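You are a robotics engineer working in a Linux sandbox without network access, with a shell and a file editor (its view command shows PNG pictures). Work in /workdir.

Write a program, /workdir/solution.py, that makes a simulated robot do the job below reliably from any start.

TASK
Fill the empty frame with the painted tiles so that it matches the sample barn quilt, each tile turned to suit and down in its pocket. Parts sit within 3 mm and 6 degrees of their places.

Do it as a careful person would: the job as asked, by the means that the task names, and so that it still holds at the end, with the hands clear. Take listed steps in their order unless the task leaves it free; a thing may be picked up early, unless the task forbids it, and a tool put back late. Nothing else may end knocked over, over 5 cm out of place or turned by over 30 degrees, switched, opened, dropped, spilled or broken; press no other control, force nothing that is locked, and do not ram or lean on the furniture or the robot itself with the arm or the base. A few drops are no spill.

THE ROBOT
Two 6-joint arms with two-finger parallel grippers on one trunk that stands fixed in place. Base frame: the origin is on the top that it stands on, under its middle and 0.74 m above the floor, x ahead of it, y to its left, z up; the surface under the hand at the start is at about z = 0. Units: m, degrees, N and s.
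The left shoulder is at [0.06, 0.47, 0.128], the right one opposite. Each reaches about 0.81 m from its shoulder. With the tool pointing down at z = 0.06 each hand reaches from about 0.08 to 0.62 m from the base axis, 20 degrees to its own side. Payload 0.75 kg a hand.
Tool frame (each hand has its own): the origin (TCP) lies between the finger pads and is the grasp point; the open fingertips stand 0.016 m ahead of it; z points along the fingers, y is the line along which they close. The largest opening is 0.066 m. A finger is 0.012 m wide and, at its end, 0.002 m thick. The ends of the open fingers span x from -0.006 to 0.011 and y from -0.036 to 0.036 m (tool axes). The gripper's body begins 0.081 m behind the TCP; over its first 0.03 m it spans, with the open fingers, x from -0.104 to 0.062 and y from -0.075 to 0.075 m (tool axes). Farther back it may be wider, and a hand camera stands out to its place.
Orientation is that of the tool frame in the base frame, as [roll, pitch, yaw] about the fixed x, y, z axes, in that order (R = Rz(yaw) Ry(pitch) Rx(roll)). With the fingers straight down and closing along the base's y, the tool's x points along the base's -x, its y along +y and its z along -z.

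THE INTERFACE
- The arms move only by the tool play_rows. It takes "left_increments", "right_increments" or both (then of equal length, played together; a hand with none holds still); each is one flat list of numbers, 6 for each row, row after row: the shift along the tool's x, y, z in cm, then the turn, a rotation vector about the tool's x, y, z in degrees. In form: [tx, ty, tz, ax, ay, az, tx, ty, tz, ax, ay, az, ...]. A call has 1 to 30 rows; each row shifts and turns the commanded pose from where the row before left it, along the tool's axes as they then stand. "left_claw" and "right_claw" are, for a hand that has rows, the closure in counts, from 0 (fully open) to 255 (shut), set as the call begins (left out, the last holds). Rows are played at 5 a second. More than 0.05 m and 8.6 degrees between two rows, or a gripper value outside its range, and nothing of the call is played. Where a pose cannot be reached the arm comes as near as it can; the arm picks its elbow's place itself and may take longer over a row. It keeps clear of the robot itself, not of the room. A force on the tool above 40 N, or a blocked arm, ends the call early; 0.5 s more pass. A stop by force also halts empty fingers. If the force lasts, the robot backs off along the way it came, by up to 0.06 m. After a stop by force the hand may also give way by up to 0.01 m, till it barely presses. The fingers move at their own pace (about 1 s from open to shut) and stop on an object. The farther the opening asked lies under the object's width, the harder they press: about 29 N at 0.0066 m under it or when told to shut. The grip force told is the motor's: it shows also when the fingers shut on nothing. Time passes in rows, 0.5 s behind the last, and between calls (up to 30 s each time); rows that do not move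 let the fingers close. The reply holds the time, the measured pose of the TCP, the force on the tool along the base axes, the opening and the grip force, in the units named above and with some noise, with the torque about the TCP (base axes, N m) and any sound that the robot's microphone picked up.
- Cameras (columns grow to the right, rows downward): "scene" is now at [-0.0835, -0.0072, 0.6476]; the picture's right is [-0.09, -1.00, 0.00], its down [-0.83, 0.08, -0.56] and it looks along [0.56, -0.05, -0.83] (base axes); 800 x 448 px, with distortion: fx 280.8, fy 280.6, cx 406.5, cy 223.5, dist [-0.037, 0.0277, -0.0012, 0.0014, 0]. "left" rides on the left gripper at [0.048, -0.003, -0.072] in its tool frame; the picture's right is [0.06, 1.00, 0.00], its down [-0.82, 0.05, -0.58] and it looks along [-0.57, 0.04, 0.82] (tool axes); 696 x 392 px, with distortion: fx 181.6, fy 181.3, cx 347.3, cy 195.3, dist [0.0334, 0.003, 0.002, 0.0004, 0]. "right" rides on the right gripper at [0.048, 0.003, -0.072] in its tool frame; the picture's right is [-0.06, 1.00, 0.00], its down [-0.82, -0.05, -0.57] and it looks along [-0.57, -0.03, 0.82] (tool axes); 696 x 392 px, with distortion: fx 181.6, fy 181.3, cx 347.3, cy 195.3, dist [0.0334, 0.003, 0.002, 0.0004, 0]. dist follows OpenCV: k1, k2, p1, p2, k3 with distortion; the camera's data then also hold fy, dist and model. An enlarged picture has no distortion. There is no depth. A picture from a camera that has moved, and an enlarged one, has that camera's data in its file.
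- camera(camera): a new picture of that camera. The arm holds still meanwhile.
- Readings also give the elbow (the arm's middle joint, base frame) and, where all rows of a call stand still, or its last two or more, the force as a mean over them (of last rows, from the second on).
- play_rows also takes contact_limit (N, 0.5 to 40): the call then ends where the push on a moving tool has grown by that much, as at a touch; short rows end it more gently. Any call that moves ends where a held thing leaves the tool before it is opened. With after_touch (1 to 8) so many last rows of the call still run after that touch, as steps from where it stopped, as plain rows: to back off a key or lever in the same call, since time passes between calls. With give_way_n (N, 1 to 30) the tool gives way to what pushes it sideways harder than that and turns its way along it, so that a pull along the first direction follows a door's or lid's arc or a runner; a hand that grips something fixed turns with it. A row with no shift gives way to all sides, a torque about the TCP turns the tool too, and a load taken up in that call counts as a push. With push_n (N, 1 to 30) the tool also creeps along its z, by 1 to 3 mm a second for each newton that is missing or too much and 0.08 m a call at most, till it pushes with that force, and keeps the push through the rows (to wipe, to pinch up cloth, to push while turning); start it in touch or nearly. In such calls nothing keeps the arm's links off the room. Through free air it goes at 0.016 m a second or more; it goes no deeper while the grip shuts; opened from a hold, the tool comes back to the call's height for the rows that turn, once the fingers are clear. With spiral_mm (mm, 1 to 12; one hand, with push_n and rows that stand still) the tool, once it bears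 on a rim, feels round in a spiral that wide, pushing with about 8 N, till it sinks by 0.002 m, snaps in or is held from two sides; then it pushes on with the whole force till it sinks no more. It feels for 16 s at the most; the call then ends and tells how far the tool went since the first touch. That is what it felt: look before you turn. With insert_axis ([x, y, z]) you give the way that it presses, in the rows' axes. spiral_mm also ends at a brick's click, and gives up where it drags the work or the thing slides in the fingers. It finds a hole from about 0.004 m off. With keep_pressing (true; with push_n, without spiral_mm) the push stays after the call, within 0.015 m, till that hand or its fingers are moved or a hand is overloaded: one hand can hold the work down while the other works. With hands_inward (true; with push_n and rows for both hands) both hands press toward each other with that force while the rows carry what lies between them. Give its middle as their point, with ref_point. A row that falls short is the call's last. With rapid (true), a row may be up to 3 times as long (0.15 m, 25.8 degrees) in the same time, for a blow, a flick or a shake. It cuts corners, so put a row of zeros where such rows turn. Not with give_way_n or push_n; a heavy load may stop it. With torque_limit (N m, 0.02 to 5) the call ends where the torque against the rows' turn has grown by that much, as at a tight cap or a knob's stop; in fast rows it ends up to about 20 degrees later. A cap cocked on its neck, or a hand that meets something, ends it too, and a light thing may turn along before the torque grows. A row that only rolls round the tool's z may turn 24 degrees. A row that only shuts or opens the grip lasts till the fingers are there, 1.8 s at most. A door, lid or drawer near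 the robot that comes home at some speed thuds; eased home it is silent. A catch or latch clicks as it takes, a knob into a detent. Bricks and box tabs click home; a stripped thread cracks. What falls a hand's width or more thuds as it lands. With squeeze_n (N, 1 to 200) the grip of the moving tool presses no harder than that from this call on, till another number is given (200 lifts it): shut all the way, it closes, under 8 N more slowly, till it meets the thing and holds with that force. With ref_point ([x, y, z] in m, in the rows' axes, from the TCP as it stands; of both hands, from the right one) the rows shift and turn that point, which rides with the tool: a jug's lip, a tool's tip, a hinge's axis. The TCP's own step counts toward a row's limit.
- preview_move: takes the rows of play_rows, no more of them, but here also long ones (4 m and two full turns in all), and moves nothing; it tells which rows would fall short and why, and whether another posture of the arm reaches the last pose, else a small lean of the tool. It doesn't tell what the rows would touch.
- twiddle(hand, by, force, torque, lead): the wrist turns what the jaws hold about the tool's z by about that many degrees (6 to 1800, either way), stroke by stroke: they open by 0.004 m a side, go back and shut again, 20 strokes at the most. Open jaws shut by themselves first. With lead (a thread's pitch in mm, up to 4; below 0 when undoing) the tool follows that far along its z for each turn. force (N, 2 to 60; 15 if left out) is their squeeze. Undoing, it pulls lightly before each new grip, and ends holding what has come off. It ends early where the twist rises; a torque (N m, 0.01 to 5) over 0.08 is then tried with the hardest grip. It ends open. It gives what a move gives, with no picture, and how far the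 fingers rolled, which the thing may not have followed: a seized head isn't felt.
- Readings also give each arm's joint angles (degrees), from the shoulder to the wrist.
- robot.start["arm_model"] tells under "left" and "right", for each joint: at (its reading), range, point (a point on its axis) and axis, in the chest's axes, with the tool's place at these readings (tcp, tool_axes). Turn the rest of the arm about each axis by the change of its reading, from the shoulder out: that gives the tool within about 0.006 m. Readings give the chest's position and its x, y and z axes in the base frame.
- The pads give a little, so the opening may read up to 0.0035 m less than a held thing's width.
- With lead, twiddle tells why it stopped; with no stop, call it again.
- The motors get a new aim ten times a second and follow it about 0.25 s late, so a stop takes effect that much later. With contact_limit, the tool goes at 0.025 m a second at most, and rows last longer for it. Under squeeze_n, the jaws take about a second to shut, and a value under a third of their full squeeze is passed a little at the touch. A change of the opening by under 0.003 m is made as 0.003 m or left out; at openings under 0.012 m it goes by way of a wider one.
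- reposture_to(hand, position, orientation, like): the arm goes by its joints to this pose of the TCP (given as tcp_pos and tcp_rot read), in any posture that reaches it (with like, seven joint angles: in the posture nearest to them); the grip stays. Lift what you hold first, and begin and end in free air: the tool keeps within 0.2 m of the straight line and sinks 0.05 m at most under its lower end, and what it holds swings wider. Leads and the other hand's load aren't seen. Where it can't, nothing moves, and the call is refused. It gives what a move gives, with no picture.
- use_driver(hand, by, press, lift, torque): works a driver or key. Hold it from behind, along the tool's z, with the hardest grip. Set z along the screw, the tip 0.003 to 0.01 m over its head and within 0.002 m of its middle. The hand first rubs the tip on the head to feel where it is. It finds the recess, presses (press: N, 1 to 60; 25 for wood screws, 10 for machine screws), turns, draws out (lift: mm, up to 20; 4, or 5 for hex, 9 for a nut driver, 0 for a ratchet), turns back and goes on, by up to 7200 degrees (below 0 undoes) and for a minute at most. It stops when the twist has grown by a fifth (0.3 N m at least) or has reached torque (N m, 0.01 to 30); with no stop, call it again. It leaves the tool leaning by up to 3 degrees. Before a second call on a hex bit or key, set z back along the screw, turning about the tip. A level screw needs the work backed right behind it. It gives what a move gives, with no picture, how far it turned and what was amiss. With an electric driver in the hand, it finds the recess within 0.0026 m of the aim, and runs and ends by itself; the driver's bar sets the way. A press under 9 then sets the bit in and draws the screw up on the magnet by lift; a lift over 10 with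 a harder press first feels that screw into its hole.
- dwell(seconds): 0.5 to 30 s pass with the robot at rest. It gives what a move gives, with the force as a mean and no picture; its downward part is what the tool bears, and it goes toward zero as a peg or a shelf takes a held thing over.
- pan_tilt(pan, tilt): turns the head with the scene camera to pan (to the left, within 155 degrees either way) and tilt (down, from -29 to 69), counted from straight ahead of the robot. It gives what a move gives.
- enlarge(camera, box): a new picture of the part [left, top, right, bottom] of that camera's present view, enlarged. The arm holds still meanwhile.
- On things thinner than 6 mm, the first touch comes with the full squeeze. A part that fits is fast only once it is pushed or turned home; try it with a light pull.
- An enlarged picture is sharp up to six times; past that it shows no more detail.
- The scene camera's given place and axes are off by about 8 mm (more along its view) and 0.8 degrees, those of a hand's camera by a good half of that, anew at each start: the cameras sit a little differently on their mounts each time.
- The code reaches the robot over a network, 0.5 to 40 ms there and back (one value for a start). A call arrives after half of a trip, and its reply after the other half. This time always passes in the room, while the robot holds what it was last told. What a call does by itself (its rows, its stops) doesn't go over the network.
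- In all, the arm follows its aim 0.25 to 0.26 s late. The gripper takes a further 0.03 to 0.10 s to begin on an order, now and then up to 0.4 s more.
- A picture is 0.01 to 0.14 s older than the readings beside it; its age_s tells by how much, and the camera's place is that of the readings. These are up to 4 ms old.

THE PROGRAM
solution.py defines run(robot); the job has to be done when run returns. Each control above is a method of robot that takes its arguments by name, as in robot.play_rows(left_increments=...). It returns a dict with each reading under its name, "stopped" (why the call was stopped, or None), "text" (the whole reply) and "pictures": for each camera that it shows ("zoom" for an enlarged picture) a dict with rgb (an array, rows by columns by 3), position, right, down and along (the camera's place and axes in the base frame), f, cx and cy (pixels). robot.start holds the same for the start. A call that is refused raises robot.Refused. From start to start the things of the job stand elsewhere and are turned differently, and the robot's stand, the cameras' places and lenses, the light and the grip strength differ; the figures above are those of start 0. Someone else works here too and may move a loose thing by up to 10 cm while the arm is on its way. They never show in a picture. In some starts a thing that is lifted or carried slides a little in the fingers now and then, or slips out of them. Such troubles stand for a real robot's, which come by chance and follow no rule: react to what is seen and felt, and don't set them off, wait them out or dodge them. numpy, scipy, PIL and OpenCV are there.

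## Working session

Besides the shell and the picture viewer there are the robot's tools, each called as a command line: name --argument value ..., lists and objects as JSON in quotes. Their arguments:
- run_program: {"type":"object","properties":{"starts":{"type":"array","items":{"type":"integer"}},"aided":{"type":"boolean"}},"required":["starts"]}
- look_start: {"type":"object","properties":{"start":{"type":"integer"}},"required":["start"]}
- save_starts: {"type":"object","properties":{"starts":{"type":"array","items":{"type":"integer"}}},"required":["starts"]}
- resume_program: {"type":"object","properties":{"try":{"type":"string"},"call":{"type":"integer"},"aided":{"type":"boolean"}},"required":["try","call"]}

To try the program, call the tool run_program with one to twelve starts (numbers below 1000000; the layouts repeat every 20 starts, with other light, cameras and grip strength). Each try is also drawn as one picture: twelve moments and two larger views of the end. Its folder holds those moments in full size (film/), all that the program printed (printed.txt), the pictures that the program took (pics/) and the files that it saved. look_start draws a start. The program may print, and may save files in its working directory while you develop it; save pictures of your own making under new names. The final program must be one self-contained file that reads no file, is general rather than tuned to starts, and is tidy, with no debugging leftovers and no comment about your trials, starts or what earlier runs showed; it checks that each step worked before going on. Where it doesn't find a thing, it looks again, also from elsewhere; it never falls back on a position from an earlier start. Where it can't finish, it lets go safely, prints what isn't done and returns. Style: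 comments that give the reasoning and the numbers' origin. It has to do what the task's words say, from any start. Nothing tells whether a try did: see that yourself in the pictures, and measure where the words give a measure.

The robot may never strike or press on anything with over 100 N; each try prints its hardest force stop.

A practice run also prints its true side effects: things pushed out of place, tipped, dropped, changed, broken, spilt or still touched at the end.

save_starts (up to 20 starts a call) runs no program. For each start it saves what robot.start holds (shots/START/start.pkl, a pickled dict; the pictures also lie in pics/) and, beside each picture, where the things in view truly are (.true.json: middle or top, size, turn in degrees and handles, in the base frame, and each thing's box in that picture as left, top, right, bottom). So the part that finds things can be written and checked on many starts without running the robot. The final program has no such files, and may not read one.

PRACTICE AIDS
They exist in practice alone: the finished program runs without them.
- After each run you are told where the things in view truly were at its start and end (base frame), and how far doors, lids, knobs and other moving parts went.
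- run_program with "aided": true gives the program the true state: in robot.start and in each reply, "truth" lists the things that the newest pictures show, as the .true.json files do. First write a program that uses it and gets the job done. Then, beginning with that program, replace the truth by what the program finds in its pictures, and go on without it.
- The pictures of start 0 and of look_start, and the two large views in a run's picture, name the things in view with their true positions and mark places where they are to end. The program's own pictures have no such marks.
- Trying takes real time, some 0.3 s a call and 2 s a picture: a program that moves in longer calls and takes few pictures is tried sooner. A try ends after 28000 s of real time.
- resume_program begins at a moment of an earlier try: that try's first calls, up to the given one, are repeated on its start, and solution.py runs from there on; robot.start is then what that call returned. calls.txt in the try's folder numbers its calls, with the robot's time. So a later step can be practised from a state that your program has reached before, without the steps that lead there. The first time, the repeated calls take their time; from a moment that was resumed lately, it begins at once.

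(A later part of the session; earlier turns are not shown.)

```bash
cd /workdir && cat src/a_head.py && cat src/b_vision.py
```

```text
"""Copy the sample barn quilt into the empty frame, tile by tile.

The head camera reads the sample and finds the frame and the loose tiles. The
arms are too soft and their readings too far off (a centimetre, some degrees)
for pockets with half a millimetre of play, so each arm is calibrated against
the frame, and every grip and every insertion is aimed by the hand's camera.

Poses are 4 x 4 matrices in the base frame; lengths are in metres and angles in
radians unless a name or a comment says otherwise.
"""
import contextlib
import copy
import itertools

import cv2
import numpy as np
from scipy.optimize import linear_sum_assignment
from scipy.spatial.transform import Rotation

MM = 0.001
DEG = np.pi / 180

# Sizes of the parts, measured in calibrated close-up pictures. A tile's own
# frame lies in the middle of its top, with the corner of its key colour (the
# one that is not cream or yellow) towards +x, +y. The quilt frame's own frame
# lies in the middle of its floor, x pointing away from the robot.
HALF_TILE = 20 * MM
TILE_HEIGHT = 18 * MM
PITCH = 44 * MM
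HALF_POCKET = 20.5 * MM
DIVIDER_HEIGHT = 8.1 * MM
RIM_HEIGHT = 11.5 * MM
WALL_FOOT = 1.7 * MM        # where the dark walls seem to begin, over a seated tile's foot
HALF_FRAME = 101.3 * MM
BOARD_Z = 9 * MM
FLOOR_Z = 15 * MM
# The fingers are wedges; measured from their silhouettes in the hand cameras.
TIP_HALF_WIDTH = 5.3 * MM
WIDENING = 0.167
THICKENING = 0.49
POCKETS = list(itertools.product(range(4), repeat=2))
SIDES = np.array([[1., 0, 0], [0, 1, 0], [-1, 0, 0], [0, -1, 0]])
UP = np.array([0., 0, 1])
SQUARE = SIDES + np.roll(SIDES, 1, 0)
TILE_CORNERS = np.vstack([SQUARE * HALF_TILE - UP * TILE_HEIGHT, SQUARE * HALF_TILE])


# ------------------------------------------------------------------ geometry

def pose(position=(0, 0, 0), turn=(0, 0, 0)):
    """A pose from a position and a rotation vector or matrix."""
    turn = np.asarray(turn, float)
    result = np.eye(4)
    result[:3, :3] = turn if turn.ndim == 2 else cv2.Rodrigues(turn)[0]
    result[:3, 3] = position
    return result


def inverse(a):
    return pose(-a[:3, :3].T @ a[:3, 3], a[:3, :3].T)


def apply(a, points):
    return np.asarray(points) @ a[:3, :3].T + a[:3, 3]


def shifted(a, shift):
    """The pose moved along the base axes."""
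    return pose(shift) @ a


def rotation_vector(matrix):
    return Rotation.from_matrix(matrix[:3, :3]).as_rotvec()


def difference(a, b):
    """Shift and turn that lead from a to b, along the axes of a."""
    step = inverse(a) @ b
    return np.r_[step[:3, 3], rotation_vector(step)]


def twist(a, b):
    """Shift and turn that lead from a to b, along the base axes."""
    return np.r_[b[:3, 3] - a[:3, 3], rotation_vector(b @ inverse(a))]


def stepped(a, step):
    return a @ pose(step[:3], step[3:])


def yaw_of(a):
    return np.arctan2(a[1, 0] - a[0, 1], a[0, 0] + a[1, 1])


def tilt_of(a):
    return np.arccos(np.clip(a[2, 2], -1, 1))


def wrapped(angle):
    return (angle + np.pi) % (2 * np.pi) - np.pi


def unit(v):
    return v / np.linalg.norm(v, axis=-1, keepdims=True)


def ramp(x, low, high):
    return np.clip((x - low) / (high - low), 0, 1)


def spread(shift, turn):
    """Standard deviations of a pose from millimetres and degrees."""
    return np.r_[np.ones(3) * shift * MM, np.ones(3) * turn * DEG]


def pocket_middle(pocket):
    """Rows count from the far side, columns from the left, as in the sample."""
    return np.array([1.5 - pocket[0], 1.5 - pocket[1], 0]) * PITCH


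# -------------------------------------------------------------------- vision

# Hue (middle, half width, degrees) and least saturation of the key colours,
# wide enough for lit tops, shaded sides and the cameras' colour casts.
KEY_COLOURS = {"red": (-1, 13, 0.5), "teal": (172, 25, 0.28),
               "blue": (224, 22, 0.3), "pink": (316, 32, 0.08)}
CELL = 2 * MM               # grain of the rectified pictures used for searching
SAMPLE_SLOPE = 72 * DEG     # of the easel, from the level
TURNED_OVER = pose(-UP * TILE_HEIGHT, unit(SIDES[0] + SIDES[1]) * np.pi)    # a tile then looks the same


def camera_pose(picture):
    u, _, v = np.linalg.svd(np.column_stack(
        [picture["right"], picture["down"], picture["along"]]))
    return pose(picture["position"], u @ v)


class Block:
    """A box between two corners in its own frame: an obstacle to sight or hand."""

    def __init__(self, placed, low, high):
        self.into = inverse(placed)
        self.low, self.high = np.array(low, float), np.array(high, float)

    def crossed(self, eye, points):
        eye = apply(self.into, eye)
        rays = apply(self.into, points) - eye + 1e-12
        first, second = (self.low - eye) / rays, (self.high - eye) / rays
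        enters, leaves = np.minimum(first, second).max(-1), np.maximum(first, second).min(-1)
        return (enters < leaves) & (enters < 1) & (leaves > 0)

    def distance(self, points):
        """Negative inside."""
        local = apply(self.into, points)
        out = np.maximum(self.low - local, local - self.high)
        return np.linalg.norm(np.maximum(out, 0), axis=-1) + np.minimum(out.max(-1), 0)


def tile_block(tile, margin=0.0):
    half = HALF_TILE + margin
    return Block(tile, (-half, -half, -TILE_HEIGHT - margin), (half, half, 0))


def frame_blocks(frame):
    """The frame as a slab up to the dividers' tops, and its four rims."""
    return [Block(frame, (-HALF_FRAME, -HALF_FRAME, -FLOOR_Z), (HALF_FRAME, HALF_FRAME, DIVIDER_HEIGHT))] + [
        Block(frame @ pose(turn=UP * k * np.pi / 2), (1.5 * PITCH + HALF_POCKET, -HALF_FRAME, -FLOOR_Z),
              (HALF_FRAME, HALF_FRAME, RIM_HEIGHT)) for k in range(4)]


class View:
    """An undistorted picture with the best known pose of its camera."""

    def __init__(self, picture, camera):
        self.camera = camera
        self.f = picture["f"]
        self.centre = np.array([picture["cx"], picture["cy"]])
        self.rgb = cv2.GaussianBlur(picture["rgb"].astype(np.float32), (0, 0), 0.7)
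        self.free = np.ones(self.rgb.shape[:2], np.float32)
        self.free[:3] = self.free[-3:] = self.free[:, :3] = self.free[:, -3:] = 0
        self.blocks = []

    def behind(self, blocks):
        """The same view, told that these blocks stand in the way."""
        other = copy.copy(self)
        other.blocks = self.blocks + list(blocks)
        return other

    def project(self, points):
        local = apply(inverse(self.camera), points)
        return self.f * local[..., :2] / np.maximum(local[..., 2:], MM) + self.centre

    def pixels_per_metre(self, points):
        return self.f / np.maximum(apply(inverse(self.camera), points)[..., 2], MM)

    @staticmethod
    def sample(image, pixels):
        """The image at an (n, m, 2) array of pixels; zero outside."""
        return cv2.remap(image, pixels.astype(np.float32), None, cv2.INTER_LINEAR)

    def sees(self, points):
        seen = self.sample(self.free, self.project(points)[None])[0] > 0.99
        for block in self.blocks:
            seen &= ~block.crossed(self.camera[:3, 3], points)
        return seen

    def hide(self, points, margin=3):
        """Marks what lies behind the convex hull of the points as unseen."""
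        hull = cv2.convexHull(np.clip(self.project(points), -2e4, 2e4).astype(np.int32))
        cv2.fillConvexPoly(self.free, hull, 0)
        cv2.polylines(self.free, [hull], True, 0, 2 * margin)

    def rectify(self, plane, half):
        """Colours and visibility on a patch of a plane, and the patch's points."""
        x, y = np.meshgrid(*[np.arange(-h, h + CELL / 2, CELL) for h in half])
        points = np.dstack([x, y, 0 * x])
        pixels = self.project(apply(plane, points))
        blur = 0.3 * CELL * self.pixels_per_metre(plane[:3, 3])
        smooth = cv2.GaussianBlur(self.rgb, (0, 0), float(np.clip(blur, 0.3, 3)))
        return self.sample(smooth, pixels), self.sample(self.free, pixels) > 0.5, points


def key_paint(rgb, kind):
    """How much each pixel looks like the key colour of that kind, 0 to 1."""
    hue, saturation, value = cv2.split(cv2.cvtColor(rgb / np.float32(255), cv2.COLOR_RGB2HSV))
    middle, width, least = KEY_COLOURS[kind]
    off = np.abs((hue - middle + 180) % 360 - 180)
    # Glare pales every colour, and may burn pink out to pure white.
    least *= 1 - 0.4 * ramp(value, 0.9, 0.98)
    paint = ramp(off, 1.15 * width, 0.85 * width) * ramp(value, 0.12, 0.2) * ramp(saturation / least, 0.8, 1.2)
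    return np.maximum(paint, ramp(rgb.min(-1), 230, 245)) if kind == "pink" else paint


def light_paint(rgb, kind):
    """Grows with the yellowness (pink tiles) or whiteness (others) of a colour."""
    if kind == "pink":
        return np.maximum(rgb[..., :2].min(-1) - rgb[..., 2], 0)
    return rgb.min(-1)


def turned_grid(half, yaw):
    """Coordinates of a template's cells in a frame turned by yaw."""
    count = int(half / CELL)
    x, y = np.meshgrid(*[np.arange(-count, count + 1) * CELL] * 2)
    return x * np.cos(yaw) + y * np.sin(yaw), y * np.cos(yaw) - x * np.sin(yaw)


def correlate(image, weights):
    return cv2.filter2D(image.astype(np.float32), -1, weights.astype(np.float32),
                        borderType=cv2.BORDER_CONSTANT)


def tile_scores(rgb, seen, kind, yaws, lone=True):
    """For each yaw, a map of how well a tile's top fits there (1 is perfect)."""
    key = key_paint(rgb, kind) * seen
    # The light half is told from table and board by being the lightest thing near.
    light = light_paint(rgb, kind)
    lightest = cv2.dilate(cv2.blur(light, (3, 3)), np.ones((25, 25)))
    light = ramp(light / np.maximum(lightest, 60), 0.65, 0.85) * seen * (1 - key)
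    maps = []
    for yaw in yaws:
        x, y = turned_grid(0.036, yaw)
        size = np.maximum(abs(x), abs(y))
        first = (size < HALF_TILE) & (x + y > MM)
        second = (size < HALF_TILE) & (x + y < -MM)
        ring = (size > HALF_TILE + MM) & (size < HALF_TILE + 6 * MM) & lone
        area = first.sum() + second.sum()
        maps.append(correlate(key, (first - 1.0 * second - 0.25 * ring) / area)
                    + correlate(light, (second - 1.0 * first - 0.5 * ring) / area))
    return np.array(maps)


def spot_tiles(view, kind, middle, half, least=0.45):
    """Rough poses of the tiles of one kind whose tops lie about level with middle."""
    plane = pose(middle)
    rgb, seen, points = view.rectify(plane, np.add(half, 0.03))
    yaws = np.arange(0, 360, 12) * DEG
    scores = tile_scores(rgb, seen, kind, yaws)
    best = scores.max(0) * np.all(np.abs(points[..., :2]) <= half, axis=-1)
    found = []
    while best.max() > least:
        at = np.unravel_index(best.argmax(), best.shape)
        tile = plane @ pose(points[at], UP * yaws[scores[:, at[0], at[1]].argmax()])
        if painted_as(view, tile, kind):
            found.append(tile)
        best[np.linalg.norm(points - points[at], axis=-1) < 0.025] = 0
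    return found


def spot_frame(view, middle, half, yaws, heights=(0,)):
    """Rough pose of the empty frame: light pockets within dark bars."""
    best = (-np.inf, None)
    for height in heights:
        plane = shifted(middle, UP * (height + DIVIDER_HEIGHT))
        rgb, seen, points = view.rectify(plane, np.add(half, 0.12))
        level = np.log(rgb[..., 1] + 10) * seen
        around = cv2.blur(level, (21, 21)) / (cv2.blur(seen * 1.0, (21, 21)) + 1e-6)
        contrast = np.clip(level - around, -0.5, 0.3) * seen
        near = np.all(np.abs(points[..., :2]) <= half, axis=-1)
        for yaw in yaws:
            x, y = turned_grid(0.145, yaw)
            size = np.maximum(abs(x), abs(y))
            to_bar = np.minimum(*[abs((v + PITCH / 2) % PITCH - PITCH / 2) for v in (x, y)])
            dark = (size < HALF_FRAME) & ((size > 2 * PITCH - MM) | (to_bar < 2.5 * MM))
            light = (size < 2 * PITCH) & (to_bar > 5 * MM)
            score = correlate(contrast, light / light.sum() - dark / dark.sum()) * near
            at = np.unravel_index(score.argmax(), score.shape)
            if score[at] > best[0]:
                best = score[at], plane @ pose(points[at] - UP * DIVIDER_HEIGHT, UP * yaw)
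    return best[1]


class Fit:
    """A fitted pose, the share of the expected edges that were met, and the
    information (inverse covariance) that the picture gave about it."""

    def __init__(self, fitted, share, count, information):
        self.pose, self.share, self.count, self.information = fitted, share, count, information


def locate_edges(view, placed, points, along, inward, reach, rate):
    """Searches across model edges for their place in the picture.

    rate(inside, outside, index) says how much a pair of colours looks like the
    edge. Returns the indices met, their pixels, the normals, and how many
    points were in view.
    """
    world = apply(placed, points)
    pixels = view.project(world)
    tangent = unit(view.project(apply(placed, points + along * MM)) - pixels + 1e-9)
    normal = tangent[:, ::-1] * [1, -1]
    towards = view.project(apply(placed, points + inward * MM)) - pixels
    normal *= np.where((towards * normal).sum(1) > 0, -1, 1)[:, None]
    index = np.flatnonzero(view.sees(world))
    if len(index) == 0:
        return index, pixels[index], normal[index], 0
    pixels, tangent, normal = pixels[index], tangent[index], normal[index]
    limit = np.maximum(reach * view.pixels_per_metre(world[index]), 1.5)
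    steps = np.arange(-np.ceil(limit.max()) - 3, np.ceil(limit.max()) + 3.1, 0.5)
    lines = pixels[:, None] + normal[:, None] * steps[:, None]
    colours = sum(view.sample(view.rgb, lines + k * tangent[:, None]) for k in (-1, 0, 1)) / 3
    # Colours are compared 1.5 px to either side, just beyond the blur of an edge.
    inside, outside, steps = colours[:, :-6], colours[:, 6:], steps[3:-3]
    change = np.linalg.norm(colours[:, 4:-2] - colours[:, 2:-4], axis=-1)
    peak = (change >= np.roll(change, 1, 1)) & (change > np.roll(change, -1, 1))
    peak &= (np.abs(steps) <= limit[:, None]) & (view.sample(view.free, lines)[:, 3:-3] > 0.99)
    score = rate(inside, outside, index) * peak * (1 - 0.3 * (steps / limit[:, None]) ** 2)
    at = np.clip(score.argmax(1), 1, len(steps) - 2)
    row = np.arange(len(index))
    before, top, after = (change[row, at + k] for k in (-1, 0, 1))
    offset = steps[at] + 0.25 * np.clip((before - after) / (before - 2 * top + after - 1e-6), -1, 1)
    met = score[row, at] > 0.2
    return index[met], (pixels + normal * offset[:, None])[met], normal[met], len(index)


def fit_edges(view, start, edges, reaches, prior, sigma):
    """Moves a pose till the model's edges lie on those of the picture.

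    edges(view, pose) gives the model's visible edge points and their rating;
    the search narrows from reach to reach (mm). The pose is held to prior
    with standard deviations sigma, along its own axes.
    """
    current, share, count, information = start, 0.0, 0, np.zeros((6, 6))
    for reach in reaches:
< truncated lines 365-367 >
... MM, rate)
        if len(index) < 8:
            return Fit(current, 0.0, 0, np.zeros((6, 6)))
        points = points[index]
        for _ in range(4):
            local = inverse(view.camera) @ current
            x, y, z = apply(local, points).T
            error = ((view.project(apply(current, points)) - pixels) * normal).sum(1)
            slope = np.column_stack([normal, -(normal[:, 0] * x + normal[:, 1] * y) / z])
            slope = (slope * (view.f / z)[:, None]) @ local[:3, :3]
            jacobian = np.hstack([slope, np.cross(points, slope)])
            # Cauchy weights; an edge is taken as good to a pixel, since
            # neighbouring points share most of their error.
            scale = np.maximum(0.3 * reach * MM * view.f / z, 0.5)
            weight = 1 / (1 + (error / scale) ** 2)
            information = (jacobian.T * weight) @ jacobian
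            pull = (jacobian.T * weight) @ error + difference(prior, current) / sigma ** 2
            current = stepped(current, -np.linalg.solve(information + np.diag(sigma ** -2.0), pull))
        count = int(np.sum(np.abs(error) < np.maximum(0.35 * MM * view.f / z, 0.8)))
        share = count / expected
    return Fit(current, share, count, information)


def foot_corners(tile):
    return apply(tile, TILE_CORNERS[:4])


def face_colour(view, tile, points):
    world = apply(tile, points)
    seen = view.sees(world)
    if not seen.any():
        return np.full(3, -1000.0)
    return np.median(view.sample(view.rgb, view.project(world[seen])[None])[0], axis=0)


def unlike(colours, known, shade):
    """Distance of colours from a known one whose brightness may be off by the factor shade."""
    gain = np.clip((colours * known).sum(-1) / ((known ** 2).sum(-1) + 1), 1 / shade, shade)
    return np.linalg.norm(colours - gain[..., None] * known, axis=-1)


HALF_TOP = np.array([[3, 3, 0], [13, -7, 0], [-7, 13, 0], [13, 3, 0], [3, 13, 0],
                     [13, 13, 0], [8, 8, 0], [8, -1, 0], [-1, 8, 0]]) * MM


def tile_edges(view, tile):
    """The edges of a tile that face the camera, each known by the colour within."""
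    eye = apply(inverse(tile), view.camera[:3, 3])
    marks = np.linspace(-0.85, 0.85, 10)[:, None]
    key, light = [(face_colour(view, tile, half), half.mean(0)) for half in (HALF_TOP, -HALF_TOP)]
    lines = [(marks * [HALF_TILE, -HALF_TILE, 0], unit(SIDES[0] - SIDES[1]), SIDES[0], *key)]
    for out, along, top in zip(SIDES, np.roll(SIDES, 1, 0), (key, key, light, light)):
        edge = (out + marks * along) * HALF_TILE
        lines.append((edge, along, -out, *top))
        # A side face counts once it is seen at more than a grazing 5 degrees.
        if unit(eye - out * HALF_TILE) @ out > 0.09:
            waist = edge - UP * TILE_HEIGHT / 2
            side = face_colour(view, tile, waist[2:-2]), waist.mean(0)
            lines.append((edge - UP * TILE_HEIGHT, along, UP, *side))
            for end in (along, -along):
                upright = (out + end) * HALF_TILE + (marks[1::3] - 1) * UP * TILE_HEIGHT / 2
                lines.append((upright, UP, -end, *side))
    points, along, inward, colours, middles = (
        np.vstack([np.broadcast_to(line[k], line[0].shape) for line in lines]) for k in range(5))
    # The hand's shadow often lies across a face, so its shades close to the edge
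    # count as well as its middle one, and each may be a little lighter or darker.
    shades = [colours]
    for part in (0.1, 0.3):
        close = apply(tile, points + part * (middles - points))
        shade = view.sample(view.rgb, view.project(close)[None])[0]
        same_paint = np.minimum(unlike(shade, colours, 3), unlike(colours, shade, 3)) < 15 + 30 * part
        shades.append(np.where((same_paint & view.sees(close))[:, None], shade, colours))

    def rate(inside, outside, index):
        strange = np.min([unlike(inside, shade[index, None], 1.2) for shade in shades], axis=0)
        step = np.linalg.norm(outside - inside, axis=-1)
        return ramp(step, 4, 30) / (1 + (strange / (15 + 0.25 * step)) ** 4)

    return points, along, inward, rate


def painted_as(view, tile, kind):
    """Whether the two halves of the top have the colours of that kind."""
    halves = np.float32([face_colour(view, tile, sign * HALF_TOP) for sign in (1, -1)]).clip(0)
    # Either half may lie in the hand's shadow, so brightness itself does not count.
    brightness = halves.max(1)
    paint = key_paint((halves * np.clip(60 / (brightness + 1), 1, 2.5)[:, None])[None], kind)[0]
    paleness = light_paint(halves, kind) / np.maximum(brightness, 45)
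    return paint[0] > 0.4 and paint[1] < 0.4 and paleness[1] > paleness[0] + 0.1


def fit_tile(view, guess, kind, sigma):
    """The tile near guess. Unless the first fit is all but perfect, fits from
    tilted and shifted starts compete with it."""
    ways = [np.array([np.cos(a), np.sin(a), 0]) for a in np.arange(6) * np.pi / 3]
    steps = [np.zeros(6)] + [np.r_[way * 2.5 * MM, 0, 0, 0] for way in ways[::2]] + [
        np.r_[0, 0, 0, way * 18 * DEG] for way in ways]
    best = Fit(guess, 0.0, 0, None)
    for step in steps:
        start = stepped(guess, np.clip(step, -1.5 * sigma, 1.5 * sigma))
        fit = fit_edges(view, start, tile_edges, (5, 3.5, 2.5, 1.5, 1), guess, sigma)
        if fit.share > best.share and fit.count >= 22 and painted_as(view, fit.pose, kind):
            best = fit
        if best.share > 0.95:
            break
    return best


def fit_patch(view, kind, place, mask, area):
    """The tile, turned any way, that shows a patch of its key colour: that mask
    of the picture, with that area facing the camera and its middle at place.

    The paint goes right through, so the face towards the camera counts as the
    top. Of turns some 8 degrees apart, those that best cover the patch compete.
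    """
    marks = np.arange(-18, 19, 4)
    spots = [(x, y, 0, *UP) for x in marks for y in marks if x + y > 0]
    for mark, depth in itertools.product(marks, (2, 7, 11, 16)):
        spots += [(20, mark, -depth, *SIDES[0]), (mark, 20, -depth, *SIDES[1])]
    spots = np.array(spots)     # millimetres and normal; each stands for 18 square millimetres
    towards = unit(view.camera[:3, 3] - place)
    turns = Rotation.random(6000, 0).as_matrix()
    turns = turns[turns[:, :, 2] @ towards > 0.1]
    points = spots[:, :3] * MM @ turns.transpose(0, 2, 1)
    shown = np.maximum(towards @ turns @ spots[:, 3:].T, 0) * 18 * MM ** 2
    middles = place - (points * shown[..., None]).sum(1) / shown.sum(1)[:, None]
    # Along the line of sight, each is placed so that it stands on the board.
    lowest = middles[:, 2] + (turns[:, 2] @ TILE_CORNERS.T).min(1)
    middles += np.outer(BOARD_Z - lowest, towards / towards[2])
    cover = (view.sample(mask, view.project(points + middles[:, None])) * shown).sum(1) / (shown.sum(1) + area)
    guesses = [pose(middles[k], turns[k]) for k in np.argsort(-cover)[:60]]
    fits = [fit_edges(view, guess, tile_edges, (4, 3, 2, 1.5, 1), guess, spread(8, 12)) for guess in guesses]
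    good = [fit for fit in fits if fit.share > 0.75 and fit.count > 45
            and fit.pose[:3, 2] @ towards > 0.1 and painted_as(view, fit.pose, kind)]
    return max(good, key=lambda fit: fit.count, default=None)


def spot_upended(view, kind, middle, half, known):
    """Poses of tiles that stand on edge or lean steeply, as after a fall. They
    show as patches of key colour that none of the known poses accounts for."""
    eye = view.camera[:3, 3]
    paint = key_paint(view.rgb.clip(0, 230), kind)      # so that white does not pass for pink
    mask = cv2.morphologyEx(np.uint8(paint * view.free > 0.5), cv2.MORPH_OPEN, None)
    count, labels, sizes, centres = cv2.connectedComponentsWithStats(mask)
    for label in range(1, count):
        ray = view.camera[:3, :3] @ np.r_[(centres[label] - view.centre) / view.f, 1]
        place = eye + ray * (BOARD_Z + HALF_TILE - eye[2]) / min(ray[2], -0.1)
        area = sizes[label, cv2.CC_STAT_AREA] / view.pixels_per_metre(place) ** 2 / np.linalg.norm(ray)
        if (60 * MM ** 2 < area < 2000 * MM ** 2 and np.all(np.abs(place - middle)[:2] < half)
                and all(np.linalg.norm(place[:2] - tile[:2, 3]) > 0.024 for tile in known)):
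            fit = fit_patch(view, kind, place, np.float32(labels == label), area)
            if fit:     # of the two painted faces, the upper one is taken for the top
                yield fit.pose @ TURNED_OVER if fit.pose[2, 2] < -0.15 else fit.pose


def frame_lines():
    """Points on the top and foot edges of the frame's walls, with the way
    along the wall, the way out of it and whether it is a top edge."""
    rows = []
    for out, along in zip(SIDES, np.roll(SIDES, 1, 0)):
        for pocket, mark in itertools.product(POCKETS, (-14, -7, 0, 7, 14)):
            foot = pocket_middle(pocket) - out * HALF_POCKET + along * mark * MM
            height = RIM_HEIGHT if foot @ out < -1.5 * PITCH else DIVIDER_HEIGHT
            rows += [(foot + UP * WALL_FOOT, along, out, False), (foot + UP * height, along, out, True)]
        for mark in np.arange(-96, 97, 6):
            rows.append((out * HALF_FRAME + along * mark * MM + UP * RIM_HEIGHT, along, out, True))
    return [np.array(column) for column in zip(*rows)]


FRAME_LINES = frame_lines()


def frame_edges(view, frame, seated=()):
    """The outline of the frame's dark walls against what lies behind them, and
    the diagonals of the tiles that are seated at these poses within it."""
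    points, along, out, top = FRAME_LINES
    facing = ((apply(inverse(frame), view.camera[:3, 3]) - points) * out).sum(1) > 0
    lines = [np.hstack([points, along, -out])[facing != top]]
    for tile in seated:
        for mark in np.linspace(-0.75, 0.75, 8) * HALF_TILE:
            lines.append(np.r_[apply(tile, (mark, -mark, 0.05 * MM)), unit(tile[:3, 0] - tile[:3, 1]), tile[:3, 0]])
    lines = np.vstack(lines)
    lines = lines[view.behind(tile_block(frame @ tile, 1.5 * MM) for tile in seated).sees(apply(frame, lines[:, :3]))]
    diagonal = lines[:, 2:3] > TILE_HEIGHT

    def rate(inside, outside, index):
        wall, ground = inside[..., :2].mean(-1), outside[..., :2].mean(-1)
        return np.where(diagonal[index], ramp(np.linalg.norm(outside - inside, axis=-1), 20, 70),
                        ramp((ground - wall) / (ground + 10), 0.05, 0.45))

    return lines[:, :3], lines[:, 3:6], lines[:, 6:], rate


def refit_frame(view, guess, seated):
    """The frame within 5 mm of guess. Its edges and their shadows run side by
    side a few millimetres apart, so fits from a grid of starts compete."""
    edges = frame_edges(view, guess, seated)
    fits = [fit_edges(view, guess @ pose((x, y, 0)), lambda *_: edges, (2, 1.5, 1, 0.7), guess, spread(2.5, 0.35))
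            for x, y in itertools.product(np.arange(-2, 3) * 2.5 * MM, repeat=2)]
    return max(fits, key=lambda fit: fit.count - np.sum((difference(guess, fit.pose)[:3] / (2 * MM)) ** 2))


def finger_points(gap, side, x, thick, back):
    """Points of a finger in the frame of the fingertips. x runs from -1 to 1
    over its width, thick from 0 (pad) to 1 (outside), back from its tip."""
    x, thick, back = np.broadcast_arrays(x, thick, back)
    return np.stack([x * (TIP_HALF_WIDTH + WIDENING * back),
                     side * (gap / 2 + thick * THICKENING * back), -back], -1)


def finger_outline(gap):
    """The three edges of each finger's silhouette: tip, far pad edge, near back."""
    marks = np.linspace(0.1, 1, 12)
    points, along, inward = [], [], []
    for side in (-1, 1):
        for line, within in ((finger_points(gap, side, 1.7 * marks - 0.95, 0, 0), -UP),
                             (finger_points(gap, side, -1, 0, marks * 0.018), SIDES[0]),
                             (finger_points(gap, side, 1, 1, marks * 0.012), -SIDES[0])):
            points.append(line)
            along += [unit(line[-1] - line[0])] * len(line)
            inward += [within] * len(line)
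    return np.vstack(points), np.array(along), np.array(inward)


def fit_fingers(view, gap):
    """Where the fingertips are, for a view whose camera is given in their frame."""
    points, along, inward = finger_outline(gap)
    level = np.log(view.rgb.max(-1) + 15)
    # The cameras sit up to a centimetre off their stated place on the hand.
    shifts = np.array(list(itertools.product(np.arange(-14, 14.5), np.arange(-14, 14.5),
                                             np.arange(-14, 14.5, 2)))) * MM
    body = np.vstack([finger_points(gap, side, x, 0.3, np.array([2, 6, 10]) * MM)
                      for side in (-1, 1) for x in (-0.7, 0, 0.7)])
    across = unit(np.cross(along, points - view.camera[:3, 3]))
    across *= np.sign((across * inward).sum(1))[:, None]
    within, beyond = (view.sample(level, view.project(shifts[:, None] + p))
                      for p in (np.vstack([points + across * MM, body]), points - across * MM))
    within[within == 0] = np.median(level)
    start = pose(shifts[(np.minimum(beyond, np.median(level)).mean(1) - within.mean(1)).argmax()])

    def rate(inside, outside, _):
        finger, ground = inside.max(-1), outside.max(-1)
        return ramp(ground - finger, 10, 60) * ramp(finger, 110, 70)

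    return fit_edges(view, start, lambda *_: (points, along, inward, rate),
                     (2, 1, 0.5), start, spread(5, 0.3))


def read_sample(view):
    """The sample as {pocket: (kind, yaw)} and the pose of its face, or None.

    The sample leans on an easel behind the board. Upright planes at several
    distances are tried; the right one shows sixteen tiles at the frame's pitch.
    """
    yaws = np.arange(4) * np.pi / 2
    cells = np.round([pocket_middle(p)[:2] / CELL for p in POCKETS]).astype(int)
    best = (0, None, None)
    for distance, yaw in itertools.product(np.arange(0.52, 0.72, 0.02), np.array([-8, 0, 8]) * DEG):
        plane = pose((distance, 0, 0.13), UP * yaw) @ pose(turn=(0, -SAMPLE_SLOPE, 0))
        rgb, seen, points = view.rectify(plane, (0.17, 0.26))
        scores = np.array([tile_scores(rgb, seen, kind, yaws, lone=False) for kind in KEY_COLOURS])
        scores = scores.reshape(-1, *seen.shape)
        likeliest = cv2.dilate(scores.max(0), np.ones((3, 3)))
        total = sum(np.roll(likeliest, (-dy, -dx), (0, 1)) for dx, dy in cells)
        y, x = np.unravel_index(total.argmax(), total.shape)
        if total[y, x] > best[0]:
            votes = [np.roll(scores, (2 - y - dy, 2 - x - dx), (1, 2))[:, :5, :5].max((1, 2))
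                     for dx, dy in cells]
            best = total[y, x], np.array(votes), plane @ pose(points[y, x])
    _, votes, face = best
    if votes is None:
        return None
    ranked = np.sort(votes, axis=1)
    if ranked[:, -1].min() < 0.45 or (ranked[:, -1] - ranked[:, -2]).min() < 0.1:
        return None
    kinds = list(KEY_COLOURS)
    return {p: (kinds[v // 4], yaws[v % 4]) for p, v in zip(POCKETS, votes.argmax(1))}, face
```

```bash
cd /workdir && cat src/c_arm.py
```

```text
# ---------------------------------------------------------------------- arms

class Trouble(Exception):
    """A step did not work out; the scene has to be looked at anew."""


JOINTS = [0, 1, 3, 4, 5, 6]             # the third of the seven readings is fixed
TIPS = pose((0, 0, 0.016))              # the fingertips, seen from the TCP
DOWN = pose(turn=np.diag([-1., 1, -1]))
WRIST_BACK = 0.216                      # from the fingertips to the wrist's centre
LINK = 0.303                            # upper arm and forearm are about equally long
LONGEST_REACH = 2 * LINK - 7 * MM
FOOT_EDGE = 0.1                         # sideways from the shoulder; a wall may stand just beyond
EASY_REACH = 0.51                       # beyond it the hand's scatter grows from 1 to several mm
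CRAMPED_REACH = 0.23                    # at about 0.2 the hand meets the arm's own foot
FULL_OPENING = 66.1 * MM
TRAVEL_Z = 0.07                         # a held tile then clears the others by 25 mm
HAND_VIEW = [150, 20, 545, 242]         # the part of the picture ahead of the fingers
WIDE_VIEW = [70, 0, 626, 313]
TIP_VIEW = [240, 95, 460, 219]

# What the readings do not tell, with its usual size: the place of the arm's
# foot, the zeros of four joints, the seat of the hand and the sag of three links.
ERROR_SIZES = np.r_[spread(12, (0.5, 0.5, 3)), np.full(4, 3 * DEG),
                    spread(2.5, (0.6, 0.6, 3)), np.full(3, 3 * DEG)]

# A joint follows its aim only once that leads by enough to beat the friction.
# Middle and half width of this dead band, fitted to free moves of these arms;
# two parts grow with gravity's lever about the joint (per metre).
SAG = np.array([0, 2.23, 1.81, 2.5, 0, 0]) * DEG
FRICTION = np.array([0.1, 0.15, 0.43, 0.12, 0.19, 0.12]) * DEG
LOAD_FRICTION = np.array([0, 1.27, 0, 0, 0, 0]) * DEG
ROW_UNITS = spread(10, 1)               # rows are given in centimetres and degrees


def read_pose(reply, side):
    turn = Rotation.from_euler("xyz", reply[side + "_tcp_rot"], degrees=True)
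    return pose(reply[side + "_tcp_pos"], turn.as_matrix())


class Arm:
    """One arm, moved by the true pose of its fingertips."""

    def __init__(self, robot, side):
        self.robot, self.side = robot, side
        self.outwards = 1 if side == "left" else -1
        # Beside the board, out of the head camera's sight lines and the other arm's way.
        self.parking = pose((0.33, 0.42 * self.outwards, 0.24)) @ DOWN
        start = robot.start
        model = start["arm_model"][side]
        self.home = np.radians(model["at"])[JOINTS]
        self.limits = np.radians(model["range"])[JOINTS]
        self.points = np.array(model["point"])[JOINTS] + start["chest position"]
        self.axes = unit(np.array(model["axis"])[JOINTS])
        self.home_tcp = read_pose(start, side)
        self.mount = inverse(self.home_tcp @ TIPS) @ camera_pose(start["pictures"][side])
        self.errors = np.zeros(len(ERROR_SIZES))
        self.doubt = np.diag(ERROR_SIZES ** 2)
        self.joints = self.aim = self.home
        self.command, self.command_known = self.home_tcp, False     # the pose that rows start from
        self.gap = start[side + "_finger_gap"]
        self.tile = self.held = None    # the tile in the fingers, and its pose seen from their tips

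    # Kinematics

    def tcp(self, joints):
        """The TCP as the robot reads it, and its Jacobian."""
        chain, axes, points = np.eye(4), [], []
        for axis, point, angle in zip(self.axes, self.points, joints - self.home):
            axes.append(chain[:3, :3] @ axis)
            points.append(apply(chain, point))
            link = pose(turn=axis * angle)
            link[:3, 3] = point - link[:3, :3] @ point
            chain = chain @ link
        chain = chain @ self.home_tcp
        return chain, np.vstack([np.cross(axes, chain[:3, 3] - points).T, np.transpose(axes)])

    def read_tcp(self, joints):
        return self.tcp(joints)[0]

    def tips(self, joints=None, errors=None):
        """Where the fingertips truly are at these joint readings."""
        joints = self.joints if joints is None else joints
        errors = self.errors if errors is None else errors
        levers = self.tcp(joints)[1][2]     # gravity's lever about each joint
        bend = np.r_[0, errors[6:10], 0] + levers * np.r_[0, errors[[16, 17, 18, 18]], 0]
        foot = stepped(pose(self.points[1]), errors[:6]) @ pose(-self.points[1])
        return stepped(foot @ self.tcp(joints + bend)[0] @ TIPS, errors[10:16])

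    def solve(self, target, joints, forward):
        """Newton's method for forward(joints) = target, from the given joints."""
        for _ in range(40):
            miss = twist(forward(joints), target)
            if np.abs(miss).max() < 1e-5:
                return joints
            slope = self.tcp(joints)[1]
            step = np.linalg.solve(slope.T @ slope + 1e-6 * np.eye(6), slope.T @ miss)
            joints = joints + step * min(1, 0.3 / np.abs(step).max())
            joints[2] = max(joints[2], 4 * DEG)     # the elbow stays up
        raise Trouble(f"the {self.side} arm cannot reach")

    def joints_for(self, tips, near=None):
        joints = self.solve(tips, self.joints if near is None else near, self.tips).copy()
        joints[5] = wrapped(joints[5])
        if np.any(joints < self.limits[:, 0] + 2 * DEG) or np.any(joints > self.limits[:, 1] - 2 * DEG):
            raise Trouble(f"the {self.side} arm would meet a joint's limit")
        return joints

    def short_step(self, tips, joints):
        """Joint angles after a short step, and which joints rest in it.

        The dead bands of shoulder and elbow are some 10 mm wide at the hand,
        and turning them round spoils the height. So both rest in a level step,
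        and the shoulder wherever it would have to rise. The hand pitches
        instead, by a degree for 4 mm.
        """
        usual, spared = self.joints_for(tips, joints), joints
        level = abs(tips[2, 3] - self.tips(joints)[2, 3]) < 0.5 * MM
        resting = np.array([0, level or usual[1] < joints[1], level, 0, 0, 0], bool)
        for _ in range(5):
            slope = self.tcp(spared)[1]
            slope[:3, 1] = 0                        # this column now stands for the pitch,
            if level:
                slope[:, 2] = np.r_[UP, 0, 0, 0]    # and this one for the height
            step = np.linalg.solve(slope, twist(self.tips(spared), tips))
            pitch, step[resting] = abs(step[1]), 0
            spared = spared + np.clip(step, -0.2, 0.2)
        if resting.any() and pitch < 2.5 * DEG and np.abs(step).max() < 1e-3:
            return spared, resting
        return usual, np.zeros(6, bool)

    def shoulder(self):
        return self.points[1] + self.errors[:3]

    def wrist(self, tips):
        """The wrist's centre, seen from the shoulder."""
        return apply(tips, -UP * WRIST_BACK) - self.shoulder()

    def reach(self, tips):
        return np.linalg.norm(self.wrist(tips))

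    def elbow_out(self, tips):
        """How far the elbow's housing (0.11 wide) stands out sideways from the shoulder.

        With the hand near the arm's foot the upper arm leans back and outwards.
        Its crooked end lies 11.3 degrees behind the line to the elbow's joint.
        """
        x, y, z = self.wrist(tips)
        flat = np.hypot(x, y)
        slope = np.arctan2(z, flat) + np.arccos(min(1, self.reach(tips) / (2 * LINK))) + 11.3 * DEG
        return ((LINK * np.cos(slope) - 0.015) * y * self.outwards + 0.055 * abs(x)) / flat

    def strain(self, tips):
        """0 for an easy pose, growing towards a stretched or a cramped arm, infinite out of reach."""
        x, y, _ = self.wrist(tips)
        roll = wrapped(np.arctan2(y, x) - yaw_of(tips @ DOWN))
        if self.reach(tips) > LONGEST_REACH or abs(roll) > 160 * DEG:
            return np.inf
        return ((max(0, self.reach(tips) - EASY_REACH) / 0.043) ** 2
                + (max(0, CRAMPED_REACH - self.reach(tips)) / 0.02) ** 2
                + (max(0, self.elbow_out(tips) - FOOT_EDGE) / 0.005) ** 2)

    def farther(self, tips, distance):
        """The pose moved level, away from the shoulder."""
        return shifted(tips, distance * unit((tips[:3, 3] - self.shoulder()) * (1, 1, 0)))

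    def drawn_in(self, tips, spare=8 * MM):
        """The pose, moved towards the shoulder till that much reach is to spare."""
        while self.reach(tips) > LONGEST_REACH - spare and abs(tips[2, 3]) < 0.3:
            tips = self.farther(tips, -2 * MM)
        return tips

    # Motion

    def line(self, start, end, step):
        """Joint angles along a line of the TCP, which bends round the shoulder
        where the elbow would stand out. The wrist's roll is spread evenly over
        it, so that it never passes its stop."""
        first, last = self.read_tcp(start), self.read_tcp(end)
        swing = np.cross(first[:3, 2], last[:3, 2])
        swing *= np.arccos(min(1, first[:3, 2] @ last[:3, 2])) / (np.linalg.norm(swing) + 1e-12)
        shift = last[:3, 3] - first[:3, 3]
        turn = np.linalg.norm(swing) + abs(end[5] - start[5]) + 1.5 * abs(end[0] - start[0])
        count = int(np.ceil(max(np.linalg.norm(shift) / step, turn / (8 * DEG), 1)))
        widest = max(FOOT_EDGE, self.elbow_out(self.tips(start)), self.elbow_out(self.tips(end))) + 2 * MM
        path = [start]
        for part in np.arange(1, count) / count:
            between = pose(first[:3, 3] + part * shift, pose(turn=part * swing)[:3, :3] @ first[:3, :3])
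            for detour in np.arange(0, 0.1, 0.004):
                joints = self.solve(self.farther(between, detour), path[-1], self.read_tcp).copy()
                if self.elbow_out(self.tips(joints)) < widest:
                    break
            joints[5] = start[5] + part * (end[5] - start[5])
            path.append(joints)
        return path[1:] + [end]

    def band(self, joints):
        """Middle and half width of each joint's dead band."""
        levers = self.tcp(joints)[1][2]
        return SAG * levers, FRICTION + LOAD_FRICTION * np.abs(levers)

    def move(self, *legs, opening=None, fine=False):
        """Takes the fingertips along legs of (pose, step per row).

        Each joint's aim is led by its dead band in the way that it has to
        turn, and a row of its own takes up the band where a leg begins. In
        fine moves no joint turns round within a leg.
        """
        aims, joints = [], self.joints
        middle, half = self.band(joints)
        edge = np.clip((self.aim - joints - middle) / half, -1, 1)
        for target, step in legs:
            if fine:
                end, resting = self.short_step(target, joints)
                count = int(np.linalg.norm(twist(self.tips(joints), target)[:3]) / step) + 1
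                path = np.linspace(joints, end, count + 1)[1:]
            else:
                path, resting = self.line(joints, self.joints_for(target, joints), step), False
            for index, following in enumerate(path):
                change = following - joints
                wanted = np.where(np.abs(change) > 0.03 * DEG / len(path), np.sign(change), edge)
                wanted = np.where(resting, 0, wanted)
                if index == 0 and np.any(np.abs(wanted - edge) > 0.7):
                    aims.append(joints + middle + wanted * half)
                joints, edge = following, wanted
                middle, half = self.band(joints)
                aims.append(joints + middle + edge * half)
        self.play(aims + [aims[-1]], opening)

    def level(self, target):
        """The pose at the present height of the fingertips."""
        return shifted(target, UP * (self.tips()[2, 3] - target[2, 3]))

    def place(self, target, step, tolerance):
        """A fine move, corrected till the fingertips are over the target."""
        self.move((target, step), fine=True)
        if self.tips()[2, 3] - target[2, 3] > 9 * MM:     # in free air they lag by 5 mm at most
            raise Trouble(f"something is in the {self.side} hand's way")
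        for _ in range(2):
            if np.abs(twist(self.tips(), target)[:2]).max() > tolerance:
                self.move((self.level(target), 1 * MM), fine=True)

    def lower(self, target, step, tolerance, slide=False):
        """A fine move down, carried on while the fingertips stay too high.
        With slide, they first go level till they are over the target.
        Returns how much too high they ended."""
        deeper = 0
        for _ in range(3):
            legs = [(self.level(target), 1.5 * MM)] if slide else []
            self.move(*legs, (shifted(target, -UP * deeper), step), fine=True)
            high = self.tips()[2, 3] - target[2, 3]
            if high < tolerance:
                break
            deeper, step = min(deeper + 0.8 * high, 3 * MM), 1 * MM
        return high

    def read(self, reply):
        """The pose is read more finely than the joints, so these are worked out from it."""
        self.gap = reply[self.side + "_finger_gap"]
        self.joints = self.solve(read_pose(reply, self.side),
                                 np.radians(reply[self.side + "_joint angles"])[JOINTS], self.read_tcp)
        if reply["stopped"] or "out of reach" in reply["text"]:
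            self.aim = self.joints + self.band(self.joints)[0]
            self.command, self.command_known = self.read_tcp(self.aim), False
            raise Trouble(f"the {self.side} arm stopped: {reply['stopped'] or 'out of reach'}")

    def play(self, aims, opening=None):
        """Plays joint aims as rows of the TCP."""
        rows, command = [], self.command
        for aim in aims:
            following = self.read_tcp(aim)
            step = difference(command, following)
            parts = int(max(np.linalg.norm(step[:3]) / 0.049, np.linalg.norm(step[3:]) / (8.5 * DEG))) + 1
            for left in range(parts, 0, -1):
                # The robot keeps two decimals of a row; the next row makes up for the rest.
                rows.append(np.round(difference(command, following) / left / ROW_UNITS, 2))
                command = stepped(command, rows[-1] * ROW_UNITS)
        for first in range(0, len(rows), 30):
            order = {self.side + "_increments": np.ravel(rows[first:first + 30]).tolist()}
            if opening is not None:
                order[self.side + "_claw"] = int(round(255 * (1 - opening / FULL_OPENING)))
            self.read(self.robot.play_rows(**order))
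        self.aim, self.command = aims[-1], command

    def reposture(self, tips):
        """Rows only shift a command that the robot does not tell; this names it outright."""
        aim = self.joints_for(tips)
        tcp = self.read_tcp(aim)
        position = tcp[:3, 3].round(3)
        angles = Rotation.from_matrix(tcp[:3, :3]).as_euler("xyz", degrees=True).round(1)
        self.read(self.robot.reposture_to(hand=self.side, position=position.tolist(), orientation=angles.tolist(),
                                          like=np.insert(aim / DEG, 2, 0).tolist()))
        self.command = pose(position, Rotation.from_euler("xyz", angles, degrees=True).as_matrix())
        self.aim, self.command_known = aim, True

    def regain_command(self):
        """After a stop: straight up into free air, and there a new command."""
        if not self.command_known:
            here = self.tips()
            high = self.drawn_in(shifted(here, UP * max(0.01, 0.1 - here[2, 3])))
            self.move((here @ pose(-UP * 8 * MM), 3 * MM), (high, 0.01))
            self.reposture(high)

    def relax(self):
        """Takes the lead off the joints' aims, so that the hand neither presses nor creeps on."""
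        self.play([self.joints + self.band(self.joints)[0]])

    def set_opening(self, opening):
        """Works the fingers alone, and waits till they have come to rest."""
        for _ in range(3):
            before = self.gap
            self.play([self.aim] * 3, opening)
            if abs(self.gap - opening) < MM or abs(self.gap - before) < 0.3 * MM or (opening == 0 and self.grips()):
                break

    def grips(self):
        """Whether the opening is that of a held tile; the pads give by up to 3.5 mm."""
        return 2 * HALF_TILE - 4 * MM < self.gap < 2 * HALF_TILE + 0.8 * MM

    def open_ground(self, tips):
        """The nearest place at travel height where the hand may swing round
        freely: clear of the easel ahead and the camera's pole behind."""
        place = np.array([np.clip(tips[0, 3], 0.22, 0.42), np.clip(tips[1, 3], -0.42, 0.42),
                          max(tips[2, 3], TRAVEL_Z)])
        return shifted(tips, place - tips[:3, 3])

    def travel(self, target, opening=None):
        """Up, across the open ground, and to the target, the last part slowly."""
        here = self.tips()
        raised = [self.drawn_in(shifted(p, UP * max(0, TRAVEL_Z - p[2, 3])), 0) for p in (here, target)]
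        route = [raised[0]]
        if np.linalg.norm(difference(here, target)[3:]) > 15 * DEG or abs(here[1, 3] - target[1, 3]) > 0.1:
            route += [p for p in map(self.open_ground, raised) if self.strain(p) < np.inf]
        route.append(raised[1])
        speed = 0.025 if self.tile else 0.04
        legs, last = [], here
        for waypoint in route:
            if np.abs(difference(last, waypoint)).max() > 2 * MM:
                legs.append((waypoint, speed if legs else 0.015))
                last = waypoint
        self.move(*legs, (target, 5 * MM), opening=opening)

    def park(self):
        if np.linalg.norm(self.tips()[:3, 3] - self.parking[:3, 3]) > 0.04:
            self.travel(self.parking)

    # The hand's camera

    def look(self, box=HAND_VIEW):
        """A view from the hand, with the fingers masked. It is placed by the arm's
        readings, which moves go by; the picture's own place differs by up to 2 mm."""
        picture = self.robot.enlarge(camera=self.side, box=box)["pictures"]["zoom"]
        tips = self.tips()
        view = View(picture, tips @ self.mount)
        for side in (-1, 1):
            wedge = finger_points(self.gap, side, *np.meshgrid((-1, 1), (0, 1), (0, 0.07))).reshape(-1, 3)
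            knuckle = (0.02, side * (self.gap / 2 + 0.05), -0.055)
            view.hide(apply(tips, np.vstack([wedge, knuckle])))
        return view

    def find_fingers(self):
        """Learns how the camera sits relative to the fingertips."""
        picture = self.robot.enlarge(camera=self.side, box=TIP_VIEW)["pictures"]["zoom"]
        fit = fit_fingers(View(picture, self.mount), self.gap)
        if fit.share > 0.65:
            self.mount = inverse(fit.pose) @ self.mount
        return fit.share > 0.65

    def learn_errors(self, fit, frame):
        """Corrects the model so that the frame, as just seen, lies at frame
        (iterated Kalman filter)."""
        in_hand = inverse(self.tips()) @ fit.pose
        noise = np.linalg.inv(fit.information + np.diag(spread(100, 30) ** -2.0))
        noise += np.diag(spread(0.4, 0.15) ** 2)    # what the model cannot follow

        def miss(errors):
            return difference(frame, self.tips(errors=errors) @ in_hand)

        errors = self.errors
        for _ in range(2):
            now = miss(errors)
            slope = np.column_stack([(miss(errors + step) - now) / 1e-5
                                     for step in np.eye(len(errors)) * 1e-5])
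            gain = self.doubt @ slope.T @ np.linalg.inv(slope @ self.doubt @ slope.T + noise)
            errors = self.errors - gain @ (now + slope @ (self.errors - errors))
        self.errors = errors
        self.doubt = self.doubt - gain @ slope @ self.doubt + np.diag((0.005 * ERROR_SIZES) ** 2)
```

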